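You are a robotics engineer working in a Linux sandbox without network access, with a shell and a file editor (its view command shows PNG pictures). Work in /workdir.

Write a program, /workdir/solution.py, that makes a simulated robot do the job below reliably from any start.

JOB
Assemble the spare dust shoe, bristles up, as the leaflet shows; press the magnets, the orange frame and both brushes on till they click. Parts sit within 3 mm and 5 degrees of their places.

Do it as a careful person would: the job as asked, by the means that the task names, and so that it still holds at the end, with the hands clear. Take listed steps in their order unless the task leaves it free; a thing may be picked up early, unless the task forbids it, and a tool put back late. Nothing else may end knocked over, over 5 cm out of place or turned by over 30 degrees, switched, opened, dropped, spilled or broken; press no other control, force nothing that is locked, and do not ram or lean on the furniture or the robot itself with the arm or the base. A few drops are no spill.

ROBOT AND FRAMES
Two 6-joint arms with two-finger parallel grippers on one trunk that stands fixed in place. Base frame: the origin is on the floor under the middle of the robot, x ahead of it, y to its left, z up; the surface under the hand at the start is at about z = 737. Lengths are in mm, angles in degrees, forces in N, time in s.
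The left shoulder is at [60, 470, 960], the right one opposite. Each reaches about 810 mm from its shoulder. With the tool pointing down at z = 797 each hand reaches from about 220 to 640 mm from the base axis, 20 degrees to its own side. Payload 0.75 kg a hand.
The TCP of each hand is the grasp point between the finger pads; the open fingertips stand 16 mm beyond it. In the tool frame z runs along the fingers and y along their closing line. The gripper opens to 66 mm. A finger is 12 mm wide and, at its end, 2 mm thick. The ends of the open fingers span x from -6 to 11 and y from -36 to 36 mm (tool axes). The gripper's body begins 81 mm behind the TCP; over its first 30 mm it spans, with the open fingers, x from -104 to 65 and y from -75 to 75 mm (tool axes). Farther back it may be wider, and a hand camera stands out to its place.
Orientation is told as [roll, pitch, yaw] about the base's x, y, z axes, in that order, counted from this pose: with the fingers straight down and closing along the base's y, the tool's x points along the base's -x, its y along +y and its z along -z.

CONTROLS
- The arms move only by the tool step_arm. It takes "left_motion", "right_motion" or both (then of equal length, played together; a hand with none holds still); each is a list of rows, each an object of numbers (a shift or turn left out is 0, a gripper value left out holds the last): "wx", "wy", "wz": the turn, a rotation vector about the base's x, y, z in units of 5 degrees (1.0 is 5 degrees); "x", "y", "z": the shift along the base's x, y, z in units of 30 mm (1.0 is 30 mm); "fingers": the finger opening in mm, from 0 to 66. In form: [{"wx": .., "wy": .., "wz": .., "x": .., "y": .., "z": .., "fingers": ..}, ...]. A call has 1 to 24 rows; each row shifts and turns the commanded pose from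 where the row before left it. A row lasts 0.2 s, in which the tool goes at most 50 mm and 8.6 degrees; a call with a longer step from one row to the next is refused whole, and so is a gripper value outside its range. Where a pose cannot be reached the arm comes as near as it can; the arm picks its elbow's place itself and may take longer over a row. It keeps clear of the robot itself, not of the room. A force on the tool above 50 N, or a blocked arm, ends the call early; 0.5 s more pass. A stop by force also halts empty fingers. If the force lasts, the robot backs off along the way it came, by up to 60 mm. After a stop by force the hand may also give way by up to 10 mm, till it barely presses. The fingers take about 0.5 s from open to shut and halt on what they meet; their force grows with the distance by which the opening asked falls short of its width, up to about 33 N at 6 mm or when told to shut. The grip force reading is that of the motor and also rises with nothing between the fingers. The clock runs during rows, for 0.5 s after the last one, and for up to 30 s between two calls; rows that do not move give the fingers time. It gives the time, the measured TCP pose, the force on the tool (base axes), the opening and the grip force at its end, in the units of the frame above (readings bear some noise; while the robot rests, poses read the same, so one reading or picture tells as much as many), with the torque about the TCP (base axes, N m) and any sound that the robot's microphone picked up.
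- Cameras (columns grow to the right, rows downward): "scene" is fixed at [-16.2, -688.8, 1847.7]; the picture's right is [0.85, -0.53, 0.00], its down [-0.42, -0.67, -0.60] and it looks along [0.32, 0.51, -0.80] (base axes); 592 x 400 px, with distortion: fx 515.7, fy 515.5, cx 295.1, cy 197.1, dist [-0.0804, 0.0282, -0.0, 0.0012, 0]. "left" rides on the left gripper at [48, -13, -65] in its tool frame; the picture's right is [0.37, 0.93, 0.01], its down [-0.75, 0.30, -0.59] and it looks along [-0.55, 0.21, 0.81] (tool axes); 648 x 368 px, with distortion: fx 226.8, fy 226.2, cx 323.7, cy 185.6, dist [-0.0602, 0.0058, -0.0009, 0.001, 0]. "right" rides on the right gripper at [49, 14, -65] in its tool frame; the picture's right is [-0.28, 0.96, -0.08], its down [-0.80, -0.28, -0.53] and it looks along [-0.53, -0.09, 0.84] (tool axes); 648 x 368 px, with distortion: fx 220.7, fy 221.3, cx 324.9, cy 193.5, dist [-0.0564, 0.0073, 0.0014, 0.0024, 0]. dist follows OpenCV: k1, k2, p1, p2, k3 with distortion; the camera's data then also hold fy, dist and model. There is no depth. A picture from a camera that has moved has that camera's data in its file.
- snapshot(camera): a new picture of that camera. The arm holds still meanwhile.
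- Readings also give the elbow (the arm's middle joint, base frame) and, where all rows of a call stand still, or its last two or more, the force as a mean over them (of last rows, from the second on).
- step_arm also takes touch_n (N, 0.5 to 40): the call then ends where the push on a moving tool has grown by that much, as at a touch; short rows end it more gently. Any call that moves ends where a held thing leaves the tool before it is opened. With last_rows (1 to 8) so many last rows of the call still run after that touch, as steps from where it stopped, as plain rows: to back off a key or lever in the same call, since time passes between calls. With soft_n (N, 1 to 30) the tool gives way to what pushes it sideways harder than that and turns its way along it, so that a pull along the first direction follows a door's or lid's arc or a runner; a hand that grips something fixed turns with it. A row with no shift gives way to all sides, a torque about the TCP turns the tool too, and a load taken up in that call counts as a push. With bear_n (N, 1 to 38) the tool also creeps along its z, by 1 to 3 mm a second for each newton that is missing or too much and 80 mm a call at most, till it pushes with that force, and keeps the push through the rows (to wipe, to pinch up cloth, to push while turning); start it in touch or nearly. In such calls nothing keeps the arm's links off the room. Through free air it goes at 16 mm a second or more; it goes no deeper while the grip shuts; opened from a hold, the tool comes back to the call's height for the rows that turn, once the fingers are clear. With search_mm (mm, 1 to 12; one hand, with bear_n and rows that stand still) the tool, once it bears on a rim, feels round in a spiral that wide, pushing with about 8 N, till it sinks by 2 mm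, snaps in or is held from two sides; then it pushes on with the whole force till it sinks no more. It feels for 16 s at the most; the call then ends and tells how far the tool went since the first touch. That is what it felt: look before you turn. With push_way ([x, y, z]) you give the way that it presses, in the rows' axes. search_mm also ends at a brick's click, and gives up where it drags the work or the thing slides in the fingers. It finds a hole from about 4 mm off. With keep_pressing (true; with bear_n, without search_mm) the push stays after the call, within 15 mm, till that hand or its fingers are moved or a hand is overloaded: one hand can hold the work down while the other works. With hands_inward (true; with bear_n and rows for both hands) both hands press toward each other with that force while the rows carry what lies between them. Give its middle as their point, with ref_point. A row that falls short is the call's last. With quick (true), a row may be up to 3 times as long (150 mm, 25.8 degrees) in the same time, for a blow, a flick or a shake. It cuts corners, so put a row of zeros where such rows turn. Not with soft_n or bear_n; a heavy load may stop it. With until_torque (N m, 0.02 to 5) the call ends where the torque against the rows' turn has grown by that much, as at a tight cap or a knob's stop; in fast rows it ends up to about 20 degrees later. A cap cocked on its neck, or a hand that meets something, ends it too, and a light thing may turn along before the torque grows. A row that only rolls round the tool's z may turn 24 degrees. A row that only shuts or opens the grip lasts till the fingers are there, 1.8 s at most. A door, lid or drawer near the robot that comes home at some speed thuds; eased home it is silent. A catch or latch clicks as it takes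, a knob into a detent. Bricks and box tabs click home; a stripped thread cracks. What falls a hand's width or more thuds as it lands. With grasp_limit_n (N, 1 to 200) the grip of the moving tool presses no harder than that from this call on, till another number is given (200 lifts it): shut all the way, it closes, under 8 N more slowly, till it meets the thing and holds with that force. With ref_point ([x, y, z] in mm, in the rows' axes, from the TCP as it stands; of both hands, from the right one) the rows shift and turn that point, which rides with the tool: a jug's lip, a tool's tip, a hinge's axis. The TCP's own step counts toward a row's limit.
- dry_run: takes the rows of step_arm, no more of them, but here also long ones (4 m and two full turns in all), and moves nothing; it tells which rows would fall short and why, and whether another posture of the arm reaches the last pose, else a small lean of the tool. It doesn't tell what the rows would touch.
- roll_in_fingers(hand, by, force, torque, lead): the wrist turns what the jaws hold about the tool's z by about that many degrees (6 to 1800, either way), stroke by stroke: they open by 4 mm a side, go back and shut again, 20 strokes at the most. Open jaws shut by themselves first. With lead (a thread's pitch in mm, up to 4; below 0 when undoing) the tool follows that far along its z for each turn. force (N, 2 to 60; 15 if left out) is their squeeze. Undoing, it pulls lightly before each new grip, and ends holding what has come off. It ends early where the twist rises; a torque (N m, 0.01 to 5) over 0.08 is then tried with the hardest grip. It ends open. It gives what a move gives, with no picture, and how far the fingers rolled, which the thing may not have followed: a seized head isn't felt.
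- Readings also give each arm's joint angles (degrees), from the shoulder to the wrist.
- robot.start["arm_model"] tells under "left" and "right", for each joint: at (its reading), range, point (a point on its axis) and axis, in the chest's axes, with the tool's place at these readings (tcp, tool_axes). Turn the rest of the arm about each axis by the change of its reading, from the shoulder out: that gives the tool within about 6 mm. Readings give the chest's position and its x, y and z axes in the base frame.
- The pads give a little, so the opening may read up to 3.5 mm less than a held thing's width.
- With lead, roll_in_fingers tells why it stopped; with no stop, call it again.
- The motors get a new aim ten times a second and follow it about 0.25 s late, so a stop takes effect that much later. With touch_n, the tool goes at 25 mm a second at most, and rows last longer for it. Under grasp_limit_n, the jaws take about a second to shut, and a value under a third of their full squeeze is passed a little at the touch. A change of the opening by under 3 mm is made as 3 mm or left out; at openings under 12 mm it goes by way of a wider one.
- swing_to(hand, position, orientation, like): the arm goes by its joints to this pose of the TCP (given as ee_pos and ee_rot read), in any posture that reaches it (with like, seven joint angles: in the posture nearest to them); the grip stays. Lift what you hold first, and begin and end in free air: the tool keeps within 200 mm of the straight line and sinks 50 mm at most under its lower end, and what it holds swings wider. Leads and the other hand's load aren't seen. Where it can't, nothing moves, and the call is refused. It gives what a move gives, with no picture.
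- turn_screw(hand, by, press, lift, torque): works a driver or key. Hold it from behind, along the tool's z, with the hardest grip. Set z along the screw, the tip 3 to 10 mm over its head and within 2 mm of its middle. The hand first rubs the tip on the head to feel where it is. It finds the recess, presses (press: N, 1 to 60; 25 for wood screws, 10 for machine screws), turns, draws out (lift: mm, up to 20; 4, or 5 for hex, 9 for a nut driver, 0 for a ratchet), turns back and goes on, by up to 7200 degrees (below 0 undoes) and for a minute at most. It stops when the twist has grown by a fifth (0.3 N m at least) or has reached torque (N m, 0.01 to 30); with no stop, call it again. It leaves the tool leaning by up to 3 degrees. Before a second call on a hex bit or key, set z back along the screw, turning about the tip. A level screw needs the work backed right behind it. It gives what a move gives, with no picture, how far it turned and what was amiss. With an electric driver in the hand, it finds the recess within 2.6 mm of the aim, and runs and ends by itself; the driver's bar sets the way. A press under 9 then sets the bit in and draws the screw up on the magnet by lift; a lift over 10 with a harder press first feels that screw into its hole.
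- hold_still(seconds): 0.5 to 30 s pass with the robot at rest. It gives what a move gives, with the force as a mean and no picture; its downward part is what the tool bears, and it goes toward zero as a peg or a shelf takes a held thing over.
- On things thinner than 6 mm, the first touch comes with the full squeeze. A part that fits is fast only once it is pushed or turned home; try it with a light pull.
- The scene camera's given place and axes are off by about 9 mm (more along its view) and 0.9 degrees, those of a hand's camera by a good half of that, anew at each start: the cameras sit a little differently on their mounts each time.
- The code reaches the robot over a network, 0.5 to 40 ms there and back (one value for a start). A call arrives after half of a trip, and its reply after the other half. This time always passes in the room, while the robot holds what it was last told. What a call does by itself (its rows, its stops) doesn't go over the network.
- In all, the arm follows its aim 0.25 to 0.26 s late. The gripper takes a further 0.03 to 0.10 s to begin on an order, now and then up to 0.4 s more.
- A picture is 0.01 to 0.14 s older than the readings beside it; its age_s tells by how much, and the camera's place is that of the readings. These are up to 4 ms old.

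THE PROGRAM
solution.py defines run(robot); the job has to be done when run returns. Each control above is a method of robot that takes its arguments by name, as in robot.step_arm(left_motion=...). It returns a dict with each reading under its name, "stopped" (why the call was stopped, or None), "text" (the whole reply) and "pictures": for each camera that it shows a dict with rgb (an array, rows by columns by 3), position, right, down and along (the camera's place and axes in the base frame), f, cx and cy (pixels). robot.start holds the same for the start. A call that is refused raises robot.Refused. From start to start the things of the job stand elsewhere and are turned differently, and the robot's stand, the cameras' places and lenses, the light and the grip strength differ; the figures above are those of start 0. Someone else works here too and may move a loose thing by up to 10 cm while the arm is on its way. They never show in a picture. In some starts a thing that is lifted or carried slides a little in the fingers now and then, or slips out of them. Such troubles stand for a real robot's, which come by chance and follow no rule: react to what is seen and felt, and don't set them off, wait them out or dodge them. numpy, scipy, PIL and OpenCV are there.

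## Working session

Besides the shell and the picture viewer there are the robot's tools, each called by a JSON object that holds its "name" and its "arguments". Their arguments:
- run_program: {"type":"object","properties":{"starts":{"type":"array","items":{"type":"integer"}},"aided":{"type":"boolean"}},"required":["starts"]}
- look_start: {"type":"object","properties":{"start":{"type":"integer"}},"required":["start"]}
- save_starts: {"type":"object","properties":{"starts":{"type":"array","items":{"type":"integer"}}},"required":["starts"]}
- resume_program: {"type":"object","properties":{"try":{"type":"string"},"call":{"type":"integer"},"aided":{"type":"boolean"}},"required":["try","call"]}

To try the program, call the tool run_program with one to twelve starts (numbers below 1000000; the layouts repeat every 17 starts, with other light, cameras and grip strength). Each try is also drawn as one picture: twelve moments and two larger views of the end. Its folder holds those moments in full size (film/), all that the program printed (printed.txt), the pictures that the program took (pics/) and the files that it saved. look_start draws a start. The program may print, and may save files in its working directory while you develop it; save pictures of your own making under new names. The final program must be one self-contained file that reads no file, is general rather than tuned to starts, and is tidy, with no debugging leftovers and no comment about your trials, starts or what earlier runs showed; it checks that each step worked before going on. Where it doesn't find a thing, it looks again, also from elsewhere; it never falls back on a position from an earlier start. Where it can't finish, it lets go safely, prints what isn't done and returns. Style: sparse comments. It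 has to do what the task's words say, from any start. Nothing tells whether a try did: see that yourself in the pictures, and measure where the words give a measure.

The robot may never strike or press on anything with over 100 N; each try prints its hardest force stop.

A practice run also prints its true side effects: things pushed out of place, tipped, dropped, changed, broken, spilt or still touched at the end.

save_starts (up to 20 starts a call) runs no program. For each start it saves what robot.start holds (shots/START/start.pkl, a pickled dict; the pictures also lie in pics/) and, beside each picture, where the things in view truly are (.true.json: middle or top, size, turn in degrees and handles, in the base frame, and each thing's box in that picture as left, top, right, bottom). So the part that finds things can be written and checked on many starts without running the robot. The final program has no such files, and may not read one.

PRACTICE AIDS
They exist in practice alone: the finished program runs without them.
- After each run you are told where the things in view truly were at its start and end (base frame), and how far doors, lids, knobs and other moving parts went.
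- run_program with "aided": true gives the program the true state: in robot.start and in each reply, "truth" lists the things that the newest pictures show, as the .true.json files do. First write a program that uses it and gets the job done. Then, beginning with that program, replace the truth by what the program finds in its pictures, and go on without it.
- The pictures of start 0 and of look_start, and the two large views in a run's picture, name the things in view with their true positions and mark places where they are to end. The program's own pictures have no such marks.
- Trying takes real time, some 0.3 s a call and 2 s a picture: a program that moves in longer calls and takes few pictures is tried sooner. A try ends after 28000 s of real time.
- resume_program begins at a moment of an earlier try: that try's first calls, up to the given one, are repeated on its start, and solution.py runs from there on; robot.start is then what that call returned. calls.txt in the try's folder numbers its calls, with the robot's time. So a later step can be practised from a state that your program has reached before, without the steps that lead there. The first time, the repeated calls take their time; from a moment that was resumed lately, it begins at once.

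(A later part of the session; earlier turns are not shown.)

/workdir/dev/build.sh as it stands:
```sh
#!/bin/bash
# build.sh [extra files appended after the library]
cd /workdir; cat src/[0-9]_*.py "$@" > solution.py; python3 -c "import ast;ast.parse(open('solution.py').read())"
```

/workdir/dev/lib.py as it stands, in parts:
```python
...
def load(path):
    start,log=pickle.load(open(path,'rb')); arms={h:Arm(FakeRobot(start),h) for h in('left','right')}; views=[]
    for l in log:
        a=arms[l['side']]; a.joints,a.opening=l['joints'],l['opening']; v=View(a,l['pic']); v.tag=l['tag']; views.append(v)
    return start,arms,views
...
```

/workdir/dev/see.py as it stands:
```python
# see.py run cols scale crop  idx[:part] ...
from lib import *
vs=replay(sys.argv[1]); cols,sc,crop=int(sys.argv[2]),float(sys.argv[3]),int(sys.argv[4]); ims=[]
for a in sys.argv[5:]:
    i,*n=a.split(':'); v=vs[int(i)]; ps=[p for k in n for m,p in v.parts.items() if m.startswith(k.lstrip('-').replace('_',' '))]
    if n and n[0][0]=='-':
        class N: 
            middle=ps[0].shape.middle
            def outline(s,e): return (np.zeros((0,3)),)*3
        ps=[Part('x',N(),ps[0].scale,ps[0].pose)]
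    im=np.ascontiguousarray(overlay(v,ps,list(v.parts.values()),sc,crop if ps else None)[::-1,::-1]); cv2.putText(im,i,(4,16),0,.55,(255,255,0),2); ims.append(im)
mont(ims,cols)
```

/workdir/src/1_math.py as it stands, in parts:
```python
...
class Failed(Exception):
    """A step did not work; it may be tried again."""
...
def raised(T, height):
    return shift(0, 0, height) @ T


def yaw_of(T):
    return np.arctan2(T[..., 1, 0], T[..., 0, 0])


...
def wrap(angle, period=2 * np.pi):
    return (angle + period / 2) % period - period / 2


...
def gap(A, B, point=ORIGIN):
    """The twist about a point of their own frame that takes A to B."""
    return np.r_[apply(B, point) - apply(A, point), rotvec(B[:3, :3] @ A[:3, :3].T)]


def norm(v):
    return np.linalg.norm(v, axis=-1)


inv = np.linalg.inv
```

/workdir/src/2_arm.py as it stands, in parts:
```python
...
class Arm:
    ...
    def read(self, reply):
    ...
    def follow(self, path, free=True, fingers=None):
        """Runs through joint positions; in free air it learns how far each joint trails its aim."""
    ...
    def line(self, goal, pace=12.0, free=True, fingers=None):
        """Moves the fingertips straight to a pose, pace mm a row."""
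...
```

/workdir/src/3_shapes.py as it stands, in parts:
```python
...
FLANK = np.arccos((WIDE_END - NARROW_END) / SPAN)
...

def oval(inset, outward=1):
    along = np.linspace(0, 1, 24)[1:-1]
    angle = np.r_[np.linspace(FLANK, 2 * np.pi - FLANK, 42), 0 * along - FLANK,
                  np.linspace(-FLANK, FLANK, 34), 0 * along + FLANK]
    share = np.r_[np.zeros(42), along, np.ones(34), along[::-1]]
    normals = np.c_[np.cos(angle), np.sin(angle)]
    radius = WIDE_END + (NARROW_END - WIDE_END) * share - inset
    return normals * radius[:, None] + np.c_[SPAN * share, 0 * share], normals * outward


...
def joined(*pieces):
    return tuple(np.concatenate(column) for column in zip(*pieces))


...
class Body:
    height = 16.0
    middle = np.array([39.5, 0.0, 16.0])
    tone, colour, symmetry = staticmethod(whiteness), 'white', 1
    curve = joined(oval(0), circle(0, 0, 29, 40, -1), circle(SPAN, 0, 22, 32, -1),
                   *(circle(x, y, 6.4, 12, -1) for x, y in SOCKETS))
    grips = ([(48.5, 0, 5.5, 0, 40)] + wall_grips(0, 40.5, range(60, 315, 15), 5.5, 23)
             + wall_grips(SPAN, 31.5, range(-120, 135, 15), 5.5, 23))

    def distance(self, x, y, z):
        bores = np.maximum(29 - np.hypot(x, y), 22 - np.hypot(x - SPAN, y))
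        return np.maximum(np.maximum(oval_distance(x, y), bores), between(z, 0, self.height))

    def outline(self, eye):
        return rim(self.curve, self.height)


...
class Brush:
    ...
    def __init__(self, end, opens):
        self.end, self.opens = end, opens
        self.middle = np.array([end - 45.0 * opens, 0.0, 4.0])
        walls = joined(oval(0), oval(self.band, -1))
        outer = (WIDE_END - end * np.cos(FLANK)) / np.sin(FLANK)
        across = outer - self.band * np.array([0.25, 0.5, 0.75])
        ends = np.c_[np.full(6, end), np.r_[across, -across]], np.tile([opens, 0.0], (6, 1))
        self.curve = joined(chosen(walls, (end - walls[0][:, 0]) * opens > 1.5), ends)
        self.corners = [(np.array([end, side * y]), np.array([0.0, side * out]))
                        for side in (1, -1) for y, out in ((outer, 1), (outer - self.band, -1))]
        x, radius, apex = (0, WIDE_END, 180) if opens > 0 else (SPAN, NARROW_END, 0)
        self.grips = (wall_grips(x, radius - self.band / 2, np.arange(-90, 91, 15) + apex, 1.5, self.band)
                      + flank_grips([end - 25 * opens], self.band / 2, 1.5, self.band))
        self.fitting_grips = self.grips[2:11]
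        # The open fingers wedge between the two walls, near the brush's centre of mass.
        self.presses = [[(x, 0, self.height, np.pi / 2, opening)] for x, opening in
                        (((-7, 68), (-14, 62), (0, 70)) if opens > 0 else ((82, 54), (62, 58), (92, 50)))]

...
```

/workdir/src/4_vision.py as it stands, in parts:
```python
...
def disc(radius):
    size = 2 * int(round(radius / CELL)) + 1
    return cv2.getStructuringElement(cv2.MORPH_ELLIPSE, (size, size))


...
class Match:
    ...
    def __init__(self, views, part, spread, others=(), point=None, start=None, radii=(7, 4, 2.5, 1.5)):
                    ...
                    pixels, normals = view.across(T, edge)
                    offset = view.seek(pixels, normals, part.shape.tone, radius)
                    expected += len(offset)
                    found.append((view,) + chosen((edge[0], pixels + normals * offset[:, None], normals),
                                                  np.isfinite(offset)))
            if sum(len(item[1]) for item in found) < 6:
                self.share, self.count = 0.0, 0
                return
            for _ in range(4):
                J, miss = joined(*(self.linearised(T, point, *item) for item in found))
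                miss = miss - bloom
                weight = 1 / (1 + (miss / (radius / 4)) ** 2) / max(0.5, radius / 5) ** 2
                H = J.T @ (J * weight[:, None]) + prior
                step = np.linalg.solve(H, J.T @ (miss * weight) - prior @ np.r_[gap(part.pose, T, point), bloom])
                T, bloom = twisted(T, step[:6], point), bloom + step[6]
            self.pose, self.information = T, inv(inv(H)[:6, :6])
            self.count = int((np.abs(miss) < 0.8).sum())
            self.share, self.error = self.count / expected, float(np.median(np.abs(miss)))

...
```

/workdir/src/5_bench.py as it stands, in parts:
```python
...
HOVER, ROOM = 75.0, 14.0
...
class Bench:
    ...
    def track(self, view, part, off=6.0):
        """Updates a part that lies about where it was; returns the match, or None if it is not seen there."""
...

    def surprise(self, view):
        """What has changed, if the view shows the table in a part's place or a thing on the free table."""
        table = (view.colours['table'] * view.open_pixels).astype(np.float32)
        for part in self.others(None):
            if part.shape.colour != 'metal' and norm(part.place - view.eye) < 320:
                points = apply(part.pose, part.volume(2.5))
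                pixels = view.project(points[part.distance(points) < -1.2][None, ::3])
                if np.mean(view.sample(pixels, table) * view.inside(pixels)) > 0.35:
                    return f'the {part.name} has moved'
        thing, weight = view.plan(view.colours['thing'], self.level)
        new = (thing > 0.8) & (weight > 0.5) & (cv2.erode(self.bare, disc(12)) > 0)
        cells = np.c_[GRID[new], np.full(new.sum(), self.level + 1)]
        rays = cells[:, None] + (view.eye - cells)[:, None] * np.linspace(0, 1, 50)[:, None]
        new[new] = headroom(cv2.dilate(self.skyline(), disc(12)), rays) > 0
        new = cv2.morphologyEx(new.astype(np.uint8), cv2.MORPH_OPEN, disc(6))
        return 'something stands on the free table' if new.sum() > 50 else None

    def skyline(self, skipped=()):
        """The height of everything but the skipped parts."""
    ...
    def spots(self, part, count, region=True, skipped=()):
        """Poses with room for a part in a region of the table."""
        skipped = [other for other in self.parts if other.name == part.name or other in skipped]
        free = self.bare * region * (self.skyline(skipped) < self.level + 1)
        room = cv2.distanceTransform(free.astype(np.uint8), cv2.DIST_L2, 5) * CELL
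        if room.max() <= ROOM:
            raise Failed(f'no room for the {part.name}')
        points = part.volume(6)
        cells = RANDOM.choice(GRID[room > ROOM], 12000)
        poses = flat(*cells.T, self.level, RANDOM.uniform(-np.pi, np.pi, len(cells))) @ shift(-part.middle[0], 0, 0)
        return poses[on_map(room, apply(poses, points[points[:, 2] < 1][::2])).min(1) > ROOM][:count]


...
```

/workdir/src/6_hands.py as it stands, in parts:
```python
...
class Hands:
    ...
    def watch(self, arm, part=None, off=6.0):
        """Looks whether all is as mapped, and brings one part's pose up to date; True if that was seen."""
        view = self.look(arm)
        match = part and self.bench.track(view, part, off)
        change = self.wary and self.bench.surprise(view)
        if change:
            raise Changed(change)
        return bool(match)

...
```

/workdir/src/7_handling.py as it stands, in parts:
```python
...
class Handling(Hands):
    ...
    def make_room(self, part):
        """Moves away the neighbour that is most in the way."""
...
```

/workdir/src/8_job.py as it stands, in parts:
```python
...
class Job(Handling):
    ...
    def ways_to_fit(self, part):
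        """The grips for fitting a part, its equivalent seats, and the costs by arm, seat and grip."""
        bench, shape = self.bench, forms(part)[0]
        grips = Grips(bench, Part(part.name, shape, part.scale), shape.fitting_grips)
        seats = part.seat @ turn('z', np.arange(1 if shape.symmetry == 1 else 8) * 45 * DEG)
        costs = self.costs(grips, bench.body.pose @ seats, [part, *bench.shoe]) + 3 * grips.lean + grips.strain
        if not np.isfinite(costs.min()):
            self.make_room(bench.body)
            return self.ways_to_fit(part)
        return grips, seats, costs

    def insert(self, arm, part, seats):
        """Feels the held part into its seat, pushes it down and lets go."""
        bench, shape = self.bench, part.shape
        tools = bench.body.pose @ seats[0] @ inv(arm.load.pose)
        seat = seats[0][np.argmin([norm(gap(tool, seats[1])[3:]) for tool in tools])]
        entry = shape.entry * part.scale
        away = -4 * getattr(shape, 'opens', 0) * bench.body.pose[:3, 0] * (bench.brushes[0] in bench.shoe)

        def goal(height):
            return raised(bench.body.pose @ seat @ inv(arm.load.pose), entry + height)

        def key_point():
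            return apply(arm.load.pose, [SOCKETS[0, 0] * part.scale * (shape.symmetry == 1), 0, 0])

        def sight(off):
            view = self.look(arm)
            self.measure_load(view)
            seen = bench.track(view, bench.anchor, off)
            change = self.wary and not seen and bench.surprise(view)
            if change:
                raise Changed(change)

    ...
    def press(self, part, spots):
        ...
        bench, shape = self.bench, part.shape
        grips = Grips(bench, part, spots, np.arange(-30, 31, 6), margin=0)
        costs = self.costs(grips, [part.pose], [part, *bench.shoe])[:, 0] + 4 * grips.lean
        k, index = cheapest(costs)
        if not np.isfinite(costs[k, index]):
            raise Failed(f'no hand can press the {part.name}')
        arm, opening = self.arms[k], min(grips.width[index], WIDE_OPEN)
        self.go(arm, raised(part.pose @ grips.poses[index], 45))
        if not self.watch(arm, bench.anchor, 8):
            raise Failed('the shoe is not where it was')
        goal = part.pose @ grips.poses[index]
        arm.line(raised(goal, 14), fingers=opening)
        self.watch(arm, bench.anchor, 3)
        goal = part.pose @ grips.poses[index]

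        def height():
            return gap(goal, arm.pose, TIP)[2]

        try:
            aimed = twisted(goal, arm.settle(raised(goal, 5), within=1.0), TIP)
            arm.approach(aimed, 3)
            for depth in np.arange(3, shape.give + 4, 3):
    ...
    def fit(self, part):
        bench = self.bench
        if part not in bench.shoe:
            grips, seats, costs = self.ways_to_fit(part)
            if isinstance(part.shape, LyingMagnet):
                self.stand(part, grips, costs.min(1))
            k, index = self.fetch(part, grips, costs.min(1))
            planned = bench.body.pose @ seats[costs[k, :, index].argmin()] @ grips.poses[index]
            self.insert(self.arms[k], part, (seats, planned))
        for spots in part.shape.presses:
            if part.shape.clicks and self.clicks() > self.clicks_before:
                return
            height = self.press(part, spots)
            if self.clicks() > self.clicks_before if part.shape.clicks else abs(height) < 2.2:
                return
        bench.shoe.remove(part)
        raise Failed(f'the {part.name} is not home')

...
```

```bash
cd /workdir && cat runs/020_start2/out.txt | head -150
```

```text
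CONFIRM #14 body [573.  -5.] True Body  0.99  0.99 -
CONFIRM #15 frame [424. -10.] True Frame  1.00  1.00 -
CONFIRM #16 wide brush [595. 210.] True Brush  0.92  0.92  0.91
CONFIRM #17 narrow brush [ 554. -202.] True Brush  1.00  1.00 -
CONFIRM #18 collar [469. 124.] True Collar  0.78  0.79 -
CONFIRM #19 grille [ 398. -275.] True Grille  1.00  1.00 -
CONFIRM #20 first magnet [ 422. -208.] True LyingMagnet  0.58  0.62  0.96  0.92
CONFIRM #21 second magnet [348.  14.] True LyingMagnet - - -  0.79  0.79 -
CHECKPOINT body 77 level 734.9 scale 0.993
PICK body left at [573.  -5.] grip [ 22. -34.   8.] lean 36 call 77
   track #22 body  [-0.    0.12  0.02] share 0.98 n 169
   track #23 body  [ 0.09  0.21 -0.04] share 0.98 n 130
   settle x1 [ 0.92  0.88  0.02  0.15 -0.29 -0.28]
   width 22.8 closed 0.0 lifted 34.6
!! Trying again: the fingers missed the body.
CHECKPOINT recover 89 
CONFIRM #30 body [573.  -5.] True Body -  0.99 -
PICK body left at [580.   1.] grip [ 12. -39.   7.] lean 24 call 114
   track #31 body  [-0.15  0.36  0.01] share 0.99 n 122
   track #32 body  [ 0.18 -0.32 -0.17] share 0.92 n 83
   settle x2 [ 0.37 -0.25 -0.95 -0.05  0.09 -0.34]
   held #33 [ 2.32  0.23 -0.46  1.38 -0.82 -4.29]
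   width 22.8 closed 25.1 lifted 24.5
PUT body [441. 342.] 153
   held #35 [ 0.95 -0.53  0.37 -0.22  1.45  2.27]
CHECKPOINT first magnet 140 
PICK first magnet right at [ 423. -209.] grip [0. 0. 5.] lean 44 call 140
   track #36 first magnet Lying [0.12 0.32 1.69] share 0.83 n 20
   track #37 first magnet Lying [ 0.43  0.29 -3.08] share 0.71 n 17
   settle x1 [ 0.43  0.68  0.25 -0.12 -0.18 -0.02]
   width 11.9 closed 10.3 lifted 10.3
PUT first magnet [399. 105.] 80
PICK first magnet left at [399. 105.] grip [0. 0. 7.] lean 0 call 163
   track #41 first magnet Magne [-1.32  0.19 -0.  ] share 0.83 n 20
   track #42 first magnet Magne [0.06 0.13 0.  ] share 0.75 n 18
   settle x4 [-0.29 -0.    0.08  0.11 -0.11 -0.02]
   width 11.9 closed 10.4 lifted 10.4
INSERT first magnet call 179
   track #44 body  [ 2.37 -1.34  0.58] share 0.82 n 119
   track #45 body  [-0.03  0.1   0.28] share 0.66 n 78
   settle x4 [ 1.23 -2.15 -0.44 -0.19 -0.03  0.23]
   peck [-0.39 -0.35 -3.12 -0.08 -0.07 -0.37] F 4
   TEXT t=366 heard: snap
   bear 8 [-0.3  -0.24 -8.47 -0.08 -0.4  -0.4 ] F 14 open 10.4
CHECKPOINT second magnet 195 
PICK second magnet left at [348.  14.] grip [0. 0. 1.] lean 0 call 195
   track #46 second magnet Lying [ 0.09 -0.05 -0.81] share 0.71 n 17
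   track #47 second magnet Lying [-0.5   0.17 -2.78] share 0.67 n 16
   settle x3 [-0.47  0.91  0.11 -0.1  -0.16  0.09]
   width 11.9 closed 10.4 lifted 10.4
PUT second magnet [360. 204.] -49
PICK second magnet left at [360. 204.] grip [1. 0. 4.] lean 34 call 220
   track #51 second magnet Lying [ 3.55 -4.29  7.77] share 0.67 n 16
   track #52 second magnet Lying LOST
   settle x1 [ 0.81 -0.02 -0.03 -0.09 -0.13 -0.02]
   width 11.9 closed 10.4 lifted 10.4
PUT second magnet [432. 228.] 24
PICK second magnet left at [432. 228.] grip [0. 0. 7.] lean 0 call 242
   track #56 second magnet Magne [-0.88 -0.68 -0.  ] share 0.83 n 20
   track #57 second magnet Magne [-0.    0.22  0.  ] share 0.62 n 15
   settle x1 [-0.01 -0.65  0.14  0.12 -0.02 -0.14]
   width 11.9 closed 10.4 lifted 10.4
INSERT second magnet call 255
   track #59 body  [-0.41 -0.78 -0.54] share 0.81 n 95
   track #60 body  [-0.33  0.38  0.39] share 0.55 n 55
   settle x3 [-0.23  0.44  0.13  0.01  0.09 -0.14]
   peck [ 1.03  0.06 -4.45  0.04 -0.1   0.01] F 4
   TEXT t=475 heard: snap
   bear 8 [ 0.88  0.16 -8.67  0.1  -0.11  0.05] F 15 open 10.4
CHECKPOINT collar 270 
PICK collar left at [469. 124.] grip [ 0.  0. 13.] lean 0 call 270
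   track #61 collar  [-0.12 -0.01  0.  ] share 0.87 n 53
   track #62 collar  [ 0.16  0.09 -0.  ] share 0.75 n 46
   settle x4 [-0.04  0.05 -0.21 -0.13 -0.16  0.05]
   held #63 [ 0.31  0.05 -0.27  0.01 -0.41  0.  ]
   width 56.6 closed 55.5 lifted 55.5
INSERT collar call 285
   held #64 [-0.23 -0.05  5.81  0.32  0.18  0.  ]
   track #64 body  [ 0.62 -1.03  0.01] share 0.81 n 92
   held #65 [-0.04  0.03  0.07  0.06 -0.12 -0.  ]
   track #65 body  [-0.05  0.08  0.17] share 0.72 n 58
   settle x1 [ 0.33 -0.25 -0.48  0.05 -0.04 -0.14]
   peck [ 0.86 -0.23 -0.62 -0.2  -0.09  0.17] F 7
   peck [-0.37  0.14 -3.86 -0.1   0.02 -0.02] F 3
   bear 8 [  0.03   0.15 -13.99  -0.1    0.01  -0.01] F 12 open 55.5
PRESS collar 27.0 call 299
   track #66 body  [-0.24  0.17 -0.58] share 0.99 n 103
   track #67 body  [-0.24 -0.02  0.37] share 0.83 n 65
   settle x2 [-0.    0.41  0.24 -0.24 -0.19  0.01]
   bear 8 [ 0.18  0.18 -3.8  -0.06 -0.41  0.14] F 12 open 0.0
   HEIGHT 1.2
CHECKPOINT grille 311 
PICK grille right at [ 398. -275.] grip [ 1.  1. 12.] lean 24 call 311
   track #68 grille  [ 0.26 -0.29  0.7 ] share 0.90 n 36
   track #69 grille  [ 0.13  0.27 -0.87] share 0.97 n 35
   settle x1 [ 0.32  1.01  0.98  0.03 -0.11  0.3 ]
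   width 11.9 closed 11.6 lifted 11.6
PUT grille [372. 108.] 9
PICK grille left at [372. 108.] grip [ 0.  0. 10.] lean 0 call 334
   track #73 grille  [2.64 0.01 0.57] share 1.00 n 40
   track #74 grille  [-0.1   0.25 -0.67] share 1.00 n 35
   settle x3 [ 0.61  0.79 -0.46 -0.11  0.01  0.09]
   width 11.9 closed 11.4 lifted 11.4
INSERT grille call 349
   track #76 body  [-0.02  0.51 -0.35] share 1.00 n 99
   track #77 body  [ 0.17  0.16 -0.07] share 0.90 n 89
   settle x1 [ 0.32 -0.71 -0.41 -0.18  0.1   0.29]
   peck [ 0.31 -0.44 -4.46  0.05 -0.2  -0.34] F 2
   bear 8 [ 0.14 -0.28 -8.3   0.11 -0.18 -0.33] F 15 open 11.4
PRESS grille 0.0 call 362
   track #78 body  [ 0.32 -0.49 -0.05] share 0.78 n 115
   track #79 body  [-0.24  0.59  0.44] share 0.75 n 64
   settle x1 [ 0.02 -0.99 -0.47  0.11  0.13  0.2 ]
   bear 8 [ 0.09  1.25 -3.86  0.23 -0.11 -0.11] F 14 open 0.0
   HEIGHT 1.1
CHECKPOINT frame 373 
PICK frame left at [424.  -9.] grip [ 47. -33.   3.] lean 12 call 373
   track #80 frame  [-0.08 -0.   -0.03] share 1.00 n 181
   track #81 frame  [-0.    0.18  0.16] share 0.96 n 143
   settle x1 [ 0.55 -0.81  0.05  0.01  0.2   0.36]
   held #82 [ 0.74  0.13  0.17 -0.03 -0.23  0.29]
   width 28.8 closed 28.1 lifted 28.1
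INSERT frame call 386
   held #83 [0.04 0.   0.02 0.06 0.23 0.03]
   track #83 body  [ 0.14 -1.23 -0.39] share 0.67 n 43
   held #84 [-0.02  0.02  0.02  0.05 -0.   -0.02]
   track #84 body  LOST
   settle x4 [-0.21 -0.75 -0.27 -0.08 -0.02 -0.12]
   peck [-0.42 -1.37  1.21 -0.21  0.4   0.05] F 13
   peck [ 0.4   0.43 -4.12 -0.16  0.07  0.07] F 3
   TEXT t=682 heard: snap
   bear 8 [ -0.15   0.77 -10.91  -0.07   0.25   0.14] F 10 open 28.1
CHECKPOINT wide brush 403 
PICK wide brush left at [596. 210.] grip [-23.  40.   1.] lean 0 call 403
   track #85 wide brush  [-0.07  0.45 -0.07] share 0.82 n 45
   track #86 wide brush  LOST
   settle x2 [-0.51 -0.95 -0.47  0.2  -0.04  0.19]
   held #87 [-0.1   0.03  0.   -0.   -0.13 -0.72]
   width 9.9 closed 8.9 lifted 8.9
INSERT wide brush call 417
   held #88 [ 0.15  0.09 -0.08  0.53 -0.04 -0.42]
   track #88 frame  [-0.71  1.32  0.12] share 0.92 n 65
   held #89 [ 0.02 -0.01 -0.   -0.    0.03 -0.03]
   track #89 frame  [0.04 0.39 0.02] share 0.91 n 61
   settle x4 [ 0.89  0.34 -0.68 -0.27  0.02  0.03]
   peck [ 0.3  -0.74 -4.09 -0.23 -0.11 -0.03] F 3
   bear 8 [ 0.69 -0.93 -9.33 -0.27 -0.22 -0.06] F 11 open 8.9
PRESS wide brush -7 call 434
   track #90 frame  [ 0.97 -0.72  0.2 ] share 0.93 n 39
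   track #91 frame  [-0.24 -0.42 -0.59] share 0.83 n 40
```

```bash
cd /workdir/dev && rm -f /tmp/a.png && python3 see.py 020_start12 3 1 0 101:frame 108:frame 79:body 80:body 84:wide 85:wide 86:wide 97:narrow 98:narrow && sed -n '/CHECKPOINT wide/,/CHECKPOINT recover/p' ../runs/020_start12/out.txt
```

```text
CHECKPOINT wide brush 405 
PICK wide brush left at [453. 474.] grip [-23.  40.   1.] lean 0 call 405
   track #83 wide brush  [ 2.62 -1.13  0.38] share 0.65 n 32
   track #84 wide brush  LOST
   settle x2 [ 0.25 -0.87  0.59 -0.04  0.05 -0.06]
   held #85 UNSEEN
   width 9.8 closed 8.7 lifted 8.7
INSERT wide brush call 419
   held #86 UNSEEN
   track #86 frame  [-2.21  1.01  0.71] share 0.87 n 58
   held #87 [ 0.18  0.61 -0.37  1.34  0.54 -0.07]
   track #87 frame  [ 0.22  0.24 -0.11] share 0.80 n 48
   settle x3 [ 0.46  0.02 -0.66 -0.1   0.25  0.08]
   peck [ 0.71 -1.18 -1.4  -0.08  0.02  0.24] F 9
   peck [ 0.42 -0.55 -3.62  0.23 -0.16  0.06] F 3
   bear 8 [  0.84  -0.3  -10.38   0.41  -0.11   0.37] F 18 open 9.0
PRESS wide brush -7 call 436
   track #88 frame  [-0.55 -5.37  1.54] share 0.74 n 113
   track #89 frame  [-0.07 -0.07  0.04] share 0.71 n 122
   settle x2 [ 0.07  0.04  0.89 -0.06 -0.33 -0.03]
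   bear 8 [  2.5   -1.03 -18.96  -0.04  -0.4   -0.1 ] F 16 open 64.6
   bear 17 [  2.39  -0.95 -19.11   0.04  -0.4   -0.03] F 23 open 64.6
   TEXT t=741 heard: snap
   bear 24 [  1.69  -0.86 -20.45   0.13  -0.24  -0.08] F 28 open 64.4
   HEIGHT -15.5
CHECKPOINT narrow brush 456 
PICK narrow brush right at [ 401. -126.] grip [119.  19.   1.] lean 0 call 456
   track #90 narrow brush  [-0.05  0.14 -0.1 ] share 0.97 n 34
   track #91 narrow brush  [-0.22 -0.17  0.17] share 0.98 n 42
   settle x1 [-0.76 -0.69 -0.02 -0.13 -0.01  0.38]
   held #92 [ 0.   -0.08  0.08  0.12 -0.23 -0.01]
   width 9.8 closed 8.7 lifted 8.7
PUT narrow brush [333. -39.] 29
   held #94 [-0.04  0.08 -3.66  0.11  7.04 -0.53]
PICK narrow brush left at [333. -39.] grip [113.  26.   1.] lean 0 call 479
   track #95 narrow brush  [ 3.44 -0.96 -3.35] share 0.93 n 41
   track #96 narrow brush  [0.3 0.3 0.1] share 0.93 n 41
   settle x2 [ 0.31  1.   -0.75  0.38  0.3  -0.02]
   held #97 UNSEEN
   width 9.8 closed 8.5 lifted 8.5
INSERT narrow brush call 493
   held #98 UNSEEN
   track #98 frame  [ 0.5   0.09 -0.12] share 0.73 n 77
   held #99 UNSEEN
   track #99 frame  [-0.43  0.02  0.19] share 0.67 n 60
   settle x3 [ 0.6  -0.44 -0.24  0.09 -0.06 -0.21]
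   peck [ 0.71 -0.63  0.28 -0.03 -0.24  0.01] F 10
   peck [-0.71  0.39  0.31 -0.1   0.07  0.02] F 10
   peck [ 1.53 -0.1   0.16 -0.03  0.18 -0.19] F 10
   peck [-0.34  0.31 -0.46 -0.02 -0.37  0.13] F 10
   held #100 UNSEEN
   track #100 frame  [-0.61  1.42  0.67] share 0.65 n 58
   settle x2 [-0.56 -0.5   0.9   0.17 -0.09  0.34]
   peck [ 1.36 -0.63 -0.93 -0.03 -0.23  0.14] F 10
   peck [-0.12  0.64 -3.64  0.17 -0.05  0.06] F 3
   bear 8 [ 0.47  0.56 -8.32  0.06 -0.26  0.04] F 10 open 8.5
PRESS narrow brush 82 call 518
   track #101 frame  LOST
!! Trying again: the shoe is not where it was.
CHECKPOINT recover 521 
```

View /tmp/a.png

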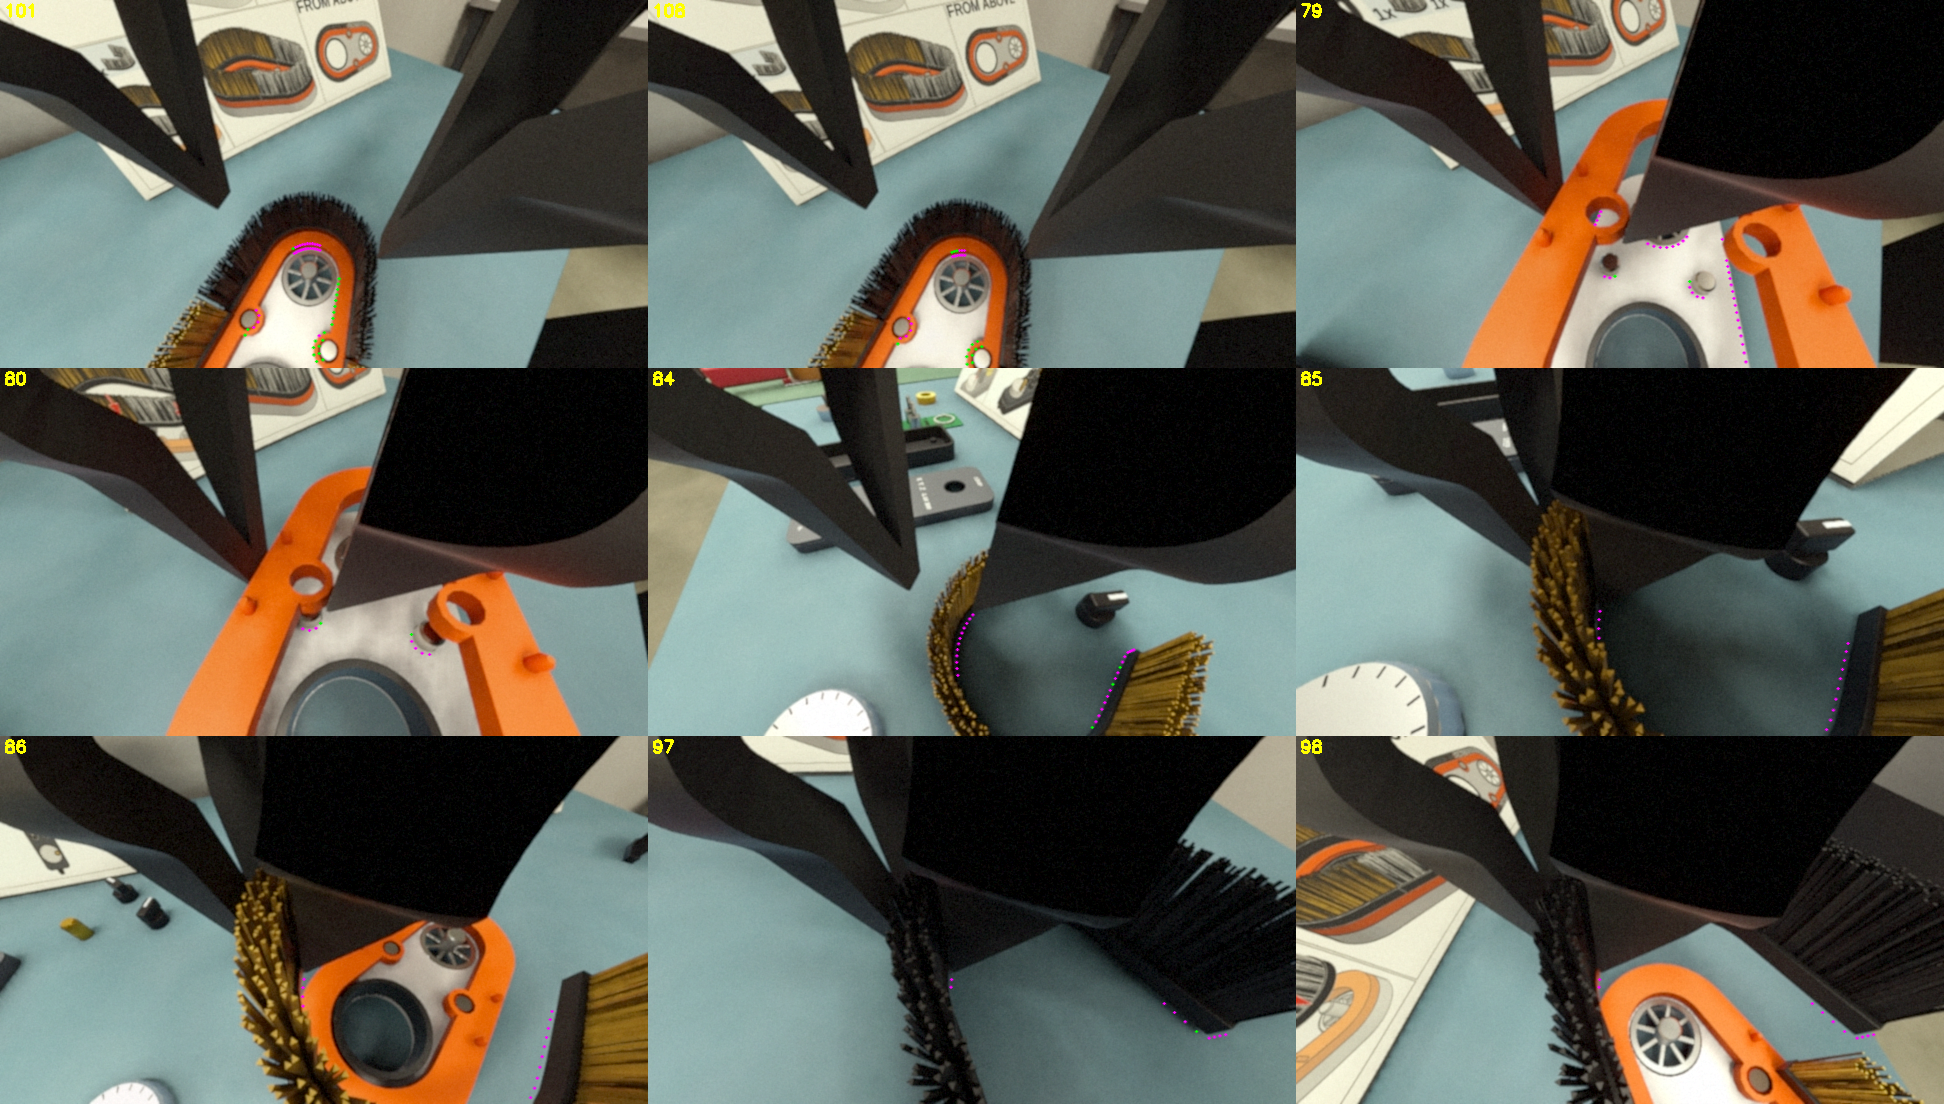

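```bash
cd /workdir && rm -rf src_old && python3 - <<'P'
import re
def sub(f,a,b,n=1):
    s=open(f).read(); assert s.count(a)>=1,(f,a); open(f,'w').write(s.replace(a,b) if n==0 else s.replace(a,b,n))
sub('src/3_shapes.py',"range(60, 315, 15), 5.5, 23)","range(75, 300, 15), 5.5, 23)")
sub('src/3_shapes.py',"range(-120, 135, 15), 5.5, 23))","range(-90, 105, 15), 5.5, 23))")
sub('src/3_shapes.py','''def oval(inset, outward=1):
    along = np.linspace(0, 1, 24)[1:-1]
    angle = np.r_[np.linspace(FLANK, 2 * np.pi - FLANK, 42), 0 * along - FLANK,
                  np.linspace(-FLANK, FLANK, 34), 0 * along + FLANK]
    share = np.r_[np.zeros(42), along, np.ones(34), along[::-1]]''','''def oval(inset, outward=1, density=1):
    along = np.linspace(0, 1, 24 * density)[1:-1]
    wide, narrow = np.linspace(FLANK, 2 * np.pi - FLANK, 42 * density), np.linspace(-FLANK, FLANK, 34 * density)
    angle = np.r_[wide, 0 * along - FLANK, narrow, 0 * along + FLANK]
    share = np.r_[0 * wide, along, 0 * narrow + 1, along[::-1]]''')
sub('src/3_shapes.py',"walls = joined(oval(0), oval(self.band, -1))","walls = joined(oval(0, 1, 2), oval(self.band, -1, 2))")
sub('src/5_bench.py','''    def surprise(self, view):''','''    def follow(self, view, part, off):
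        """Tracks a loose part, or the shoe by whichever of its large parts shows; True if it was seen."""
        marks = [mark for mark in (self.frame, self.body, *self.brushes) if mark in self.shoe]
        return any(self.track(view, mark, off) for mark in (marks if part in self.shoe else [part]))

    def surprise(self, view):''')
sub('src/5_bench.py',"free = self.bare * region * (self.skyline(skipped) < self.level + 1)","free = cv2.erode(self.bare, disc(ROOM)) * region * (self.skyline(skipped) < self.level + 1)")
sub('src/6_hands.py','''        match = part and self.bench.track(view, part, off)''','''        seen = part is not None and self.bench.follow(view, part, off)''')
sub('src/6_hands.py','''        return bool(match)''','''        return seen''')
sub('src/8_job.py','''        costs = self.costs(grips, bench.body.pose @ seats, [part, *bench.shoe]) + 3 * grips.lean + grips.strain
        if not np.isfinite(costs.min()):
            self.make_room(bench.body)
            return self.ways_to_fit(part)
        return grips, seats, costs

    def insert(self, arm, part, seats):''','''        for _ in range(4):
            costs = self.costs(grips, bench.body.pose @ seats, [part, *bench.shoe]) + 3 * grips.lean + grips.strain
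            if np.isfinite(costs.min()):
                return grips, seats, costs
            self.make_room(bench.body)
        raise Failed(f'no hand can fit the {part.name}')

    def insert(self, arm, part, seat):''')
sub('src/8_job.py','''        tools = bench.body.pose @ seats[0] @ inv(arm.load.pose)
        seat = seats[0][np.argmin([norm(gap(tool, seats[1])[3:]) for tool in tools])]
''','')
sub('src/8_job.py',"seen = bench.track(view, bench.anchor, off)","seen = bench.follow(view, bench.body, off)")
sub('src/8_job.py','''        if not self.watch(arm, bench.anchor, 8):
            raise Failed('the shoe is not where it was')
        goal = part.pose @ grips.poses[index]
        arm.line(raised(goal, 14), fingers=opening)
        self.watch(arm, bench.anchor, 3)
''','''        seen = self.watch(arm, part, 8)
        arm.line(raised(part.pose @ grips.poses[index], 14), fingers=opening)
        self.watch(arm, part, 3 if seen else 8)
''')
sub('src/8_job.py','''            planned = bench.body.pose @ seats[costs[k, :, index].argmin()] @ grips.poses[index]
            self.insert(self.arms[k], part, (seats, planned))''','''            planned = seats[costs[k, :, index].argmin()] @ grips.poses[index] @ self.arms[k].load.pose
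            self.insert(self.arms[k], part, seats[np.abs(wrap(yaw_of(seats) - yaw_of(planned))).argmin()])''')
sub('src/8_job.py',"else abs(height) < 2.2:","else -2 < height < 3.2:")
P
dev/build.sh dev/dbg.py; nproc
```

```text
2
```

{"name": "run_program", "arguments": {"starts": [0,1,3,4,5,6,11], "aided": true}}

```text
start 0: the program ran to its end; ended at 988 s after 602 calls; force stops 0; side effects: none; picture: runs/021_start0/film.png
truly, at the start (base frame, mm): dust shoe body middle [484.0, -35.0, 745.0], turned -109.0 degrees; spindle collar middle [277.0, 144.0, 748.0], turned 3.0 degrees; hose grille middle [321.0, -286.0, 747.0], turned 130.0 degrees; magnet plug middle [519.0, -182.0, 743.0], turned 120.0 degrees; magnet plug middle [684.0, -227.0, 743.0], turned 26.0 degrees; brush frame middle [360.0, -128.0, 745.0], turned -77.0 degrees; wide brush middle [369.0, 269.0, 759.0], turned -179.0 degrees; narrow brush middle [474.0, -237.0, 759.0], turned 93.0 degrees; leaflet middle [662.0, 60.0, 869.0], turned -88.0 degrees; jog wheel middle [367.0, 396.0, 748.0], turned -65.0 degrees; selector knob middle [470.0, 380.0, 749.0], turned -90.0 degrees
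truly, at the end (base frame, mm): dust shoe body middle [391.0, 110.0, 745.0], turned 40.0 degrees; spindle collar middle [362.0, 85.0, 752.0], turned -132.0 degrees; hose grille middle [428.0, 140.0, 757.0], turned 130.0 degrees; magnet plug middle [379.0, 135.0, 754.0], turned -174.0 degrees; magnet plug middle [414.0, 93.0, 754.0], turned -95.0 degrees; brush frame middle [391.0, 110.0, 761.0], turned 40.0 degrees; wide brush middle [359.0, 83.0, 785.0], turned 40.0 degrees; narrow brush middle [429.0, 141.0, 785.0], turned 40.0 degrees; crank handle middle [392.0, 455.0, 748.0], turned -85.0 degrees; jog wheel middle [367.0, 396.0, 748.0], turned -65.0 degrees; front shell middle [448.0, 523.0, 744.0], turned -94.0 degrees; selector knob middle [475.0, 444.0, 749.0], turned -114.0 degrees; selector knob middle [470.0, 380.0, 749.0], turned -90.0 degrees; controller case middle [437.0, 648.0, 747.0], turned -73.0 degrees; circuit board middle [420.0, 726.0, 756.0], turned -88.0 degrees; wheel encoder middle [337.0, 808.0, 754.0], turned -88.0 degrees
Trying again: the first magnet is not where it was.
Trying again: something stands on the free table.
The dust shoe is assembled.

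start 1: the program ran to its end; ended at 864 s after 532 calls; force stops 0; side effects: none; picture: runs/021_start1/film.png
truly, at the start (base frame, mm): dust shoe body middle [450.0, 79.0, 741.0], turned -91.0 degrees; spindle collar middle [362.0, 233.0, 744.0], turned -103.0 degrees; hose grille middle [422.0, -123.0, 744.0], turned 21.0 degrees; magnet plug middle [394.0, -57.0, 740.0], turned -61.0 degrees; magnet plug middle [442.0, -77.0, 740.0], turned 155.0 degrees; brush frame middle [324.0, 57.0, 742.0], turned -100.0 degrees; wide brush middle [328.0, -127.0, 756.0], turned -169.0 degrees; narrow brush middle [495.0, 342.0, 756.0], turned 9.0 degrees; leaflet middle [656.0, -1.0, 866.0], turned -101.0 degrees
truly, at the end (base frame, mm): dust shoe body middle [433.0, 338.0, 741.0], turned 112.0 degrees; spindle collar middle [447.0, 302.0, 748.0], turned -85.0 degrees; hose grille middle [415.0, 381.0, 754.0], turned -114.0 degrees; magnet plug middle [405.0, 333.0, 751.0], turned -6.0 degrees; magnet plug middle [456.0, 354.0, 751.0], turned 36.0 degrees; brush frame middle [433.0, 338.0, 758.0], turned 112.0 degrees; wide brush middle [448.0, 299.0, 781.0], turned 112.0 degrees; narrow brush middle [415.0, 382.0, 781.0], turned 112.0 degrees; jog wheel middle [392.0, 496.0, 746.0], turned -57.0 degrees; crank handle middle [456.0, 460.0, 745.0], turned -147.0 degrees; front shell middle [487.0, 587.0, 741.0], turned -107.0 degrees; selector knob middle [531.0, 486.0, 746.0], turned -79.0 degrees; selector knob middle [593.0, 415.0, 746.0], turned -56.0 degrees; controller case middle [487.0, 708.0, 744.0], turned -94.0 degrees
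The dust shoe is assembled.

start 3: the program ran to its end; ended at 1205 s after 731 calls; force stops 0; side effects: none; picture: runs/021_start3/film.png
truly, at the start (base frame, mm): dust shoe body middle [556.0, 84.0, 748.0], turned -80.0 degrees; spindle collar middle [479.0, 392.0, 751.0], turned 176.0 degrees; hose grille middle [446.0, -109.0, 751.0], turned -82.0 degrees; magnet plug middle [622.0, -97.0, 746.0], turned -36.0 degrees; magnet plug middle [352.0, -5.0, 746.0], turned -103.0 degrees; brush frame middle [405.0, 101.0, 749.0], turned -86.0 degrees; wide brush middle [540.0, 260.0, 762.0], turned -110.0 degrees; narrow brush middle [537.0, -84.0, 762.0], turned -84.0 degrees; leaflet middle [760.0, 161.0, 873.0], turned -91.0 degrees; selector knob middle [579.0, 507.0, 751.0], turned -71.0 degrees
truly, at the end (base frame, mm): dust shoe body middle [460.0, 408.0, 748.0], turned -159.0 degrees; spindle collar middle [495.0, 422.0, 755.0], turned 106.0 degrees; hose grille middle [415.0, 391.0, 760.0], turned 66.0 degrees; magnet plug middle [444.0, 431.0, 757.0], turned 51.0 degrees; magnet plug middle [464.0, 380.0, 757.0], turned -37.0 degrees; brush frame middle [460.0, 408.0, 764.0], turned -159.0 degrees; wide brush middle [498.0, 423.0, 788.0], turned -158.0 degrees; narrow brush middle [415.0, 391.0, 788.0], turned -158.0 degrees; jog wheel middle [494.0, 547.0, 751.0], turned -81.0 degrees; selector knob middle [579.0, 507.0, 751.0], turned -71.0 degrees; front shell middle [528.0, 641.0, 747.0], turned -96.0 degrees; crank handle middle [577.0, 571.0, 751.0], turned -143.0 degrees; controller case middle [483.0, 757.0, 750.0], turned -83.0 degrees
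Trying again: the right hand met something.
Trying again: the second magnet is not where it was.
Trying again: the narrow brush is not home.
The dust shoe is assembled.

start 4: the program ran to its end; ended at 337 s after 129 calls; force stops 1, the hardest at 55 N; side effects: spare pendant leaflet was pushed out of place; picture: runs/021_start4/film.png
truly, at the start (base frame, mm): dust shoe body middle [461.0, 158.0, 747.0], turned -78.0 degrees; spindle collar middle [274.0, 334.0, 750.0], turned 48.0 degrees; hose grille middle [321.0, -35.0, 749.0], turned -176.0 degrees; magnet plug middle [377.0, -17.0, 745.0], turned -13.0 degrees; magnet plug middle [377.0, -80.0, 745.0], turned 122.0 degrees; brush frame middle [317.0, 127.0, 747.0], turned -94.0 degrees; wide brush middle [421.0, 383.0, 761.0], turned 88.0 degrees; narrow brush middle [458.0, -68.0, 761.0], turned 162.0 degrees; selector knob middle [500.0, 500.0, 751.0], turned -46.0 degrees; selector knob middle [437.0, 524.0, 751.0], turned -105.0 degrees; crank handle middle [417.0, 574.0, 750.0], turned -124.0 degrees; jog wheel middle [271.0, 561.0, 751.0], turned -102.0 degrees; front shell middle [337.0, 650.0, 746.0], turned -89.0 degrees; leaflet middle [658.0, 130.0, 872.0], turned -83.0 degrees; leaflet middle [583.0, 767.0, 872.0], turned -83.0 degrees
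truly, at the end (base frame, mm): dust shoe body middle [461.0, 158.0, 747.0], turned -78.0 degrees; spindle collar middle [274.0, 334.0, 750.0], turned 48.0 degrees; hose grille middle [321.0, -35.0, 749.0], turned -176.0 degrees; magnet plug middle [377.0, -17.0, 745.0], turned -13.0 degrees; magnet plug middle [377.0, -80.0, 745.0], turned 122.0 degrees; brush frame middle [317.0, 127.0, 747.0], turned -94.0 degrees; wide brush middle [421.0, 383.0, 761.0], turned 88.0 degrees; narrow brush middle [458.0, -68.0, 761.0], turned 162.0 degrees; jog wheel middle [271.0, 561.0, 751.0], turned -102.0 degrees; selector knob middle [437.0, 524.0, 751.0], turned -105.0 degrees; front shell middle [337.0, 650.0, 746.0], turned -89.0 degrees; selector knob middle [500.0, 500.0, 751.0], turned -46.0 degrees
Stopped: the left hand was stopped. Not fitted: frame, wide brush, narrow brush, collar, grille, first magnet, second magnet.

start 5: the program ran to its end; ended at 954 s after 569 calls; force stops 0; side effects: none; picture: runs/021_start5/film.png
truly, at the start (base frame, mm): dust shoe body middle [576.0, 57.0, 746.0], turned -88.0 degrees; spindle collar middle [570.0, 340.0, 749.0], turned -16.0 degrees; hose grille middle [434.0, -20.0, 748.0], turned 64.0 degrees; magnet plug middle [354.0, -135.0, 744.0], turned 19.0 degrees; magnet plug middle [491.0, -193.0, 744.0], turned 160.0 degrees; brush frame middle [426.0, 120.0, 747.0], turned 100.0 degrees; wide brush middle [541.0, -93.0, 760.0], turned 135.0 degrees; narrow brush middle [416.0, 319.0, 760.0], turned 113.0 degrees; leaflet middle [753.0, 56.0, 871.0], turned -93.0 degrees
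truly, at the end (base frame, mm): dust shoe body middle [482.0, 446.0, 746.0], turned 150.0 degrees; spindle collar middle [514.0, 428.0, 753.0], turned 125.0 degrees; hose grille middle [443.0, 468.0, 758.0], turned -120.0 degrees; magnet plug middle [464.0, 427.0, 755.0], turned -34.0 degrees; magnet plug middle [490.0, 472.0, 755.0], turned 110.0 degrees; brush frame middle [482.0, 446.0, 762.0], turned 150.0 degrees; wide brush middle [516.0, 426.0, 784.0], turned 150.0 degrees; narrow brush middle [442.0, 469.0, 784.0], turned 150.0 degrees; jog wheel middle [432.0, 556.0, 750.0], turned -147.0 degrees; front shell middle [551.0, 625.0, 746.0], turned -93.0 degrees; crank handle middle [612.0, 532.0, 750.0], turned -61.0 degrees; selector knob middle [655.0, 438.0, 751.0], turned -107.0 degrees
Trying again: the left hand was stopped.
Trying again: the frame slipped out.
Trying again: something stands on the free table.
The dust shoe is assembled.

start 6: the program ran to its end; ended at 1270 s after 648 calls; force stops 0; side effects: ds magnet0 on the floor; picture: runs/021_start6/film.png
truly, at the start (base frame, mm): dust shoe body middle [545.0, 104.0, 750.0], turned -92.0 degrees; spindle collar middle [573.0, -66.0, 752.0], turned -9.0 degrees; hose grille middle [484.0, 333.0, 752.0], turned -2.0 degrees; magnet plug middle [467.0, -34.0, 748.0], turned -167.0 degrees; magnet plug middle [350.0, -36.0, 748.0], turned 116.0 degrees; brush frame middle [423.0, 138.0, 750.0], turned -89.0 degrees; wide brush middle [589.0, 299.0, 763.0], turned -82.0 degrees; narrow brush middle [449.0, -115.0, 763.0], turned 157.0 degrees; jog wheel middle [521.0, 511.0, 754.0], turned -43.0 degrees; crank handle middle [608.0, 506.0, 753.0], turned -59.0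 degrees; selector knob middle [658.0, 436.0, 754.0], turned -147.0 degrees; front shell middle [594.0, 625.0, 749.0], turned -96.0 degrees; leaflet middle [773.0, 47.0, 875.0], turned -97.0 degrees; selector knob middle [678.0, 548.0, 754.0], turned -94.0 degrees
truly, at the end (base frame, mm): dust shoe body middle [487.0, 407.0, 750.0], turned -34.0 degrees; spindle collar middle [573.0, -66.0, 752.0], turned -9.0 degrees; hose grille middle [507.0, 261.0, 752.0], turned 130.0 degrees; magnet plug middle [506.0, 424.0, 761.0], turned -13.0 degrees; brush frame middle [423.0, 138.0, 750.0], turned -89.0 degrees; wide brush middle [589.0, 299.0, 763.0], turned -82.0 degrees; narrow brush middle [450.0, -115.0, 763.0], turned 156.0 degrees; selector knob middle [658.0, 436.0, 754.0], turned -147.0 degrees; leaflet middle [773.0, 47.0, 875.0], turned -97.0 degrees
Trying again: the first magnet is not where it was.
Trying again: the left hand was stopped.
Trying again: the first magnet slipped out.
Trying again: the first magnet is not to be found.
Trying again: the second magnet is not to be found.
Trying again: the first magnet does not go in.
Trying again: the second magnet is not to be found.
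Trying again: the second magnet is not to be found.
Trying again: the left hand was stopped.
Stopped: the left hand was stopped. Not fitted: frame, wide brush, narrow brush, collar, grille, first magnet, second magnet.
The left hand is not clear: the first magnet slipped out.

start 11: the program ran to its end; ended at 979 s after 579 calls; force stops 0; side effects: none; picture: runs/021_start11/film.png
truly, at the start (base frame, mm): dust shoe body middle [551.0, 54.0, 740.0], turned -96.0 degrees; spindle collar middle [373.0, 322.0, 743.0], turned 55.0 degrees; hose grille middle [377.0, -188.0, 742.0], turned 95.0 degrees; magnet plug middle [423.0, -51.0, 738.0], turned 163.0 degrees; magnet plug middle [442.0, -115.0, 738.0], turned -118.0 degrees; brush frame middle [398.0, 71.0, 740.0], turned -101.0 degrees; wide brush middle [529.0, 317.0, 754.0], turned 59.0 degrees; narrow brush middle [568.0, -120.0, 754.0], turned 85.0 degrees; crank handle middle [485.0, 468.0, 742.0], turned -101.0 degrees; selector knob middle [574.0, 466.0, 743.0], turned -75.0 degrees; jog wheel middle [421.0, 528.0, 743.0], turned -55.0 degrees; leaflet middle [762.0, 158.0, 865.0], turned -90.0 degrees; selector knob middle [598.0, 513.0, 743.0], turned -83.0 degrees; front shell middle [548.0, 601.0, 738.0], turned -78.0 degrees
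truly, at the end (base frame, mm): dust shoe body middle [485.0, 285.0, 740.0], turned 98.0 degrees; spindle collar middle [491.0, 247.0, 747.0], turned -172.0 degrees; hose grille middle [479.0, 332.0, 752.0], turned 47.0 degrees; magnet plug middle [512.0, 296.0, 749.0], turned 76.0 degrees; magnet plug middle [457.0, 288.0, 749.0], turned 175.0 degrees; brush frame middle [485.0, 285.0, 756.0], turned 98.0 degrees; wide brush middle [491.0, 244.0, 780.0], turned 99.0 degrees; narrow brush middle [478.0, 333.0, 780.0], turned 98.0 degrees; jog wheel middle [421.0, 528.0, 743.0], turned -55.0 degrees; crank handle middle [485.0, 468.0, 742.0], turned -101.0 degrees; front shell middle [548.0, 601.0, 738.0], turned -78.0 degrees; controller case middle [465.0, 729.0, 742.0], turned -103.0 degrees
Trying again: the second magnet is not where it was.
Trying again: something stands on the free table.
The dust shoe is assembled.
```

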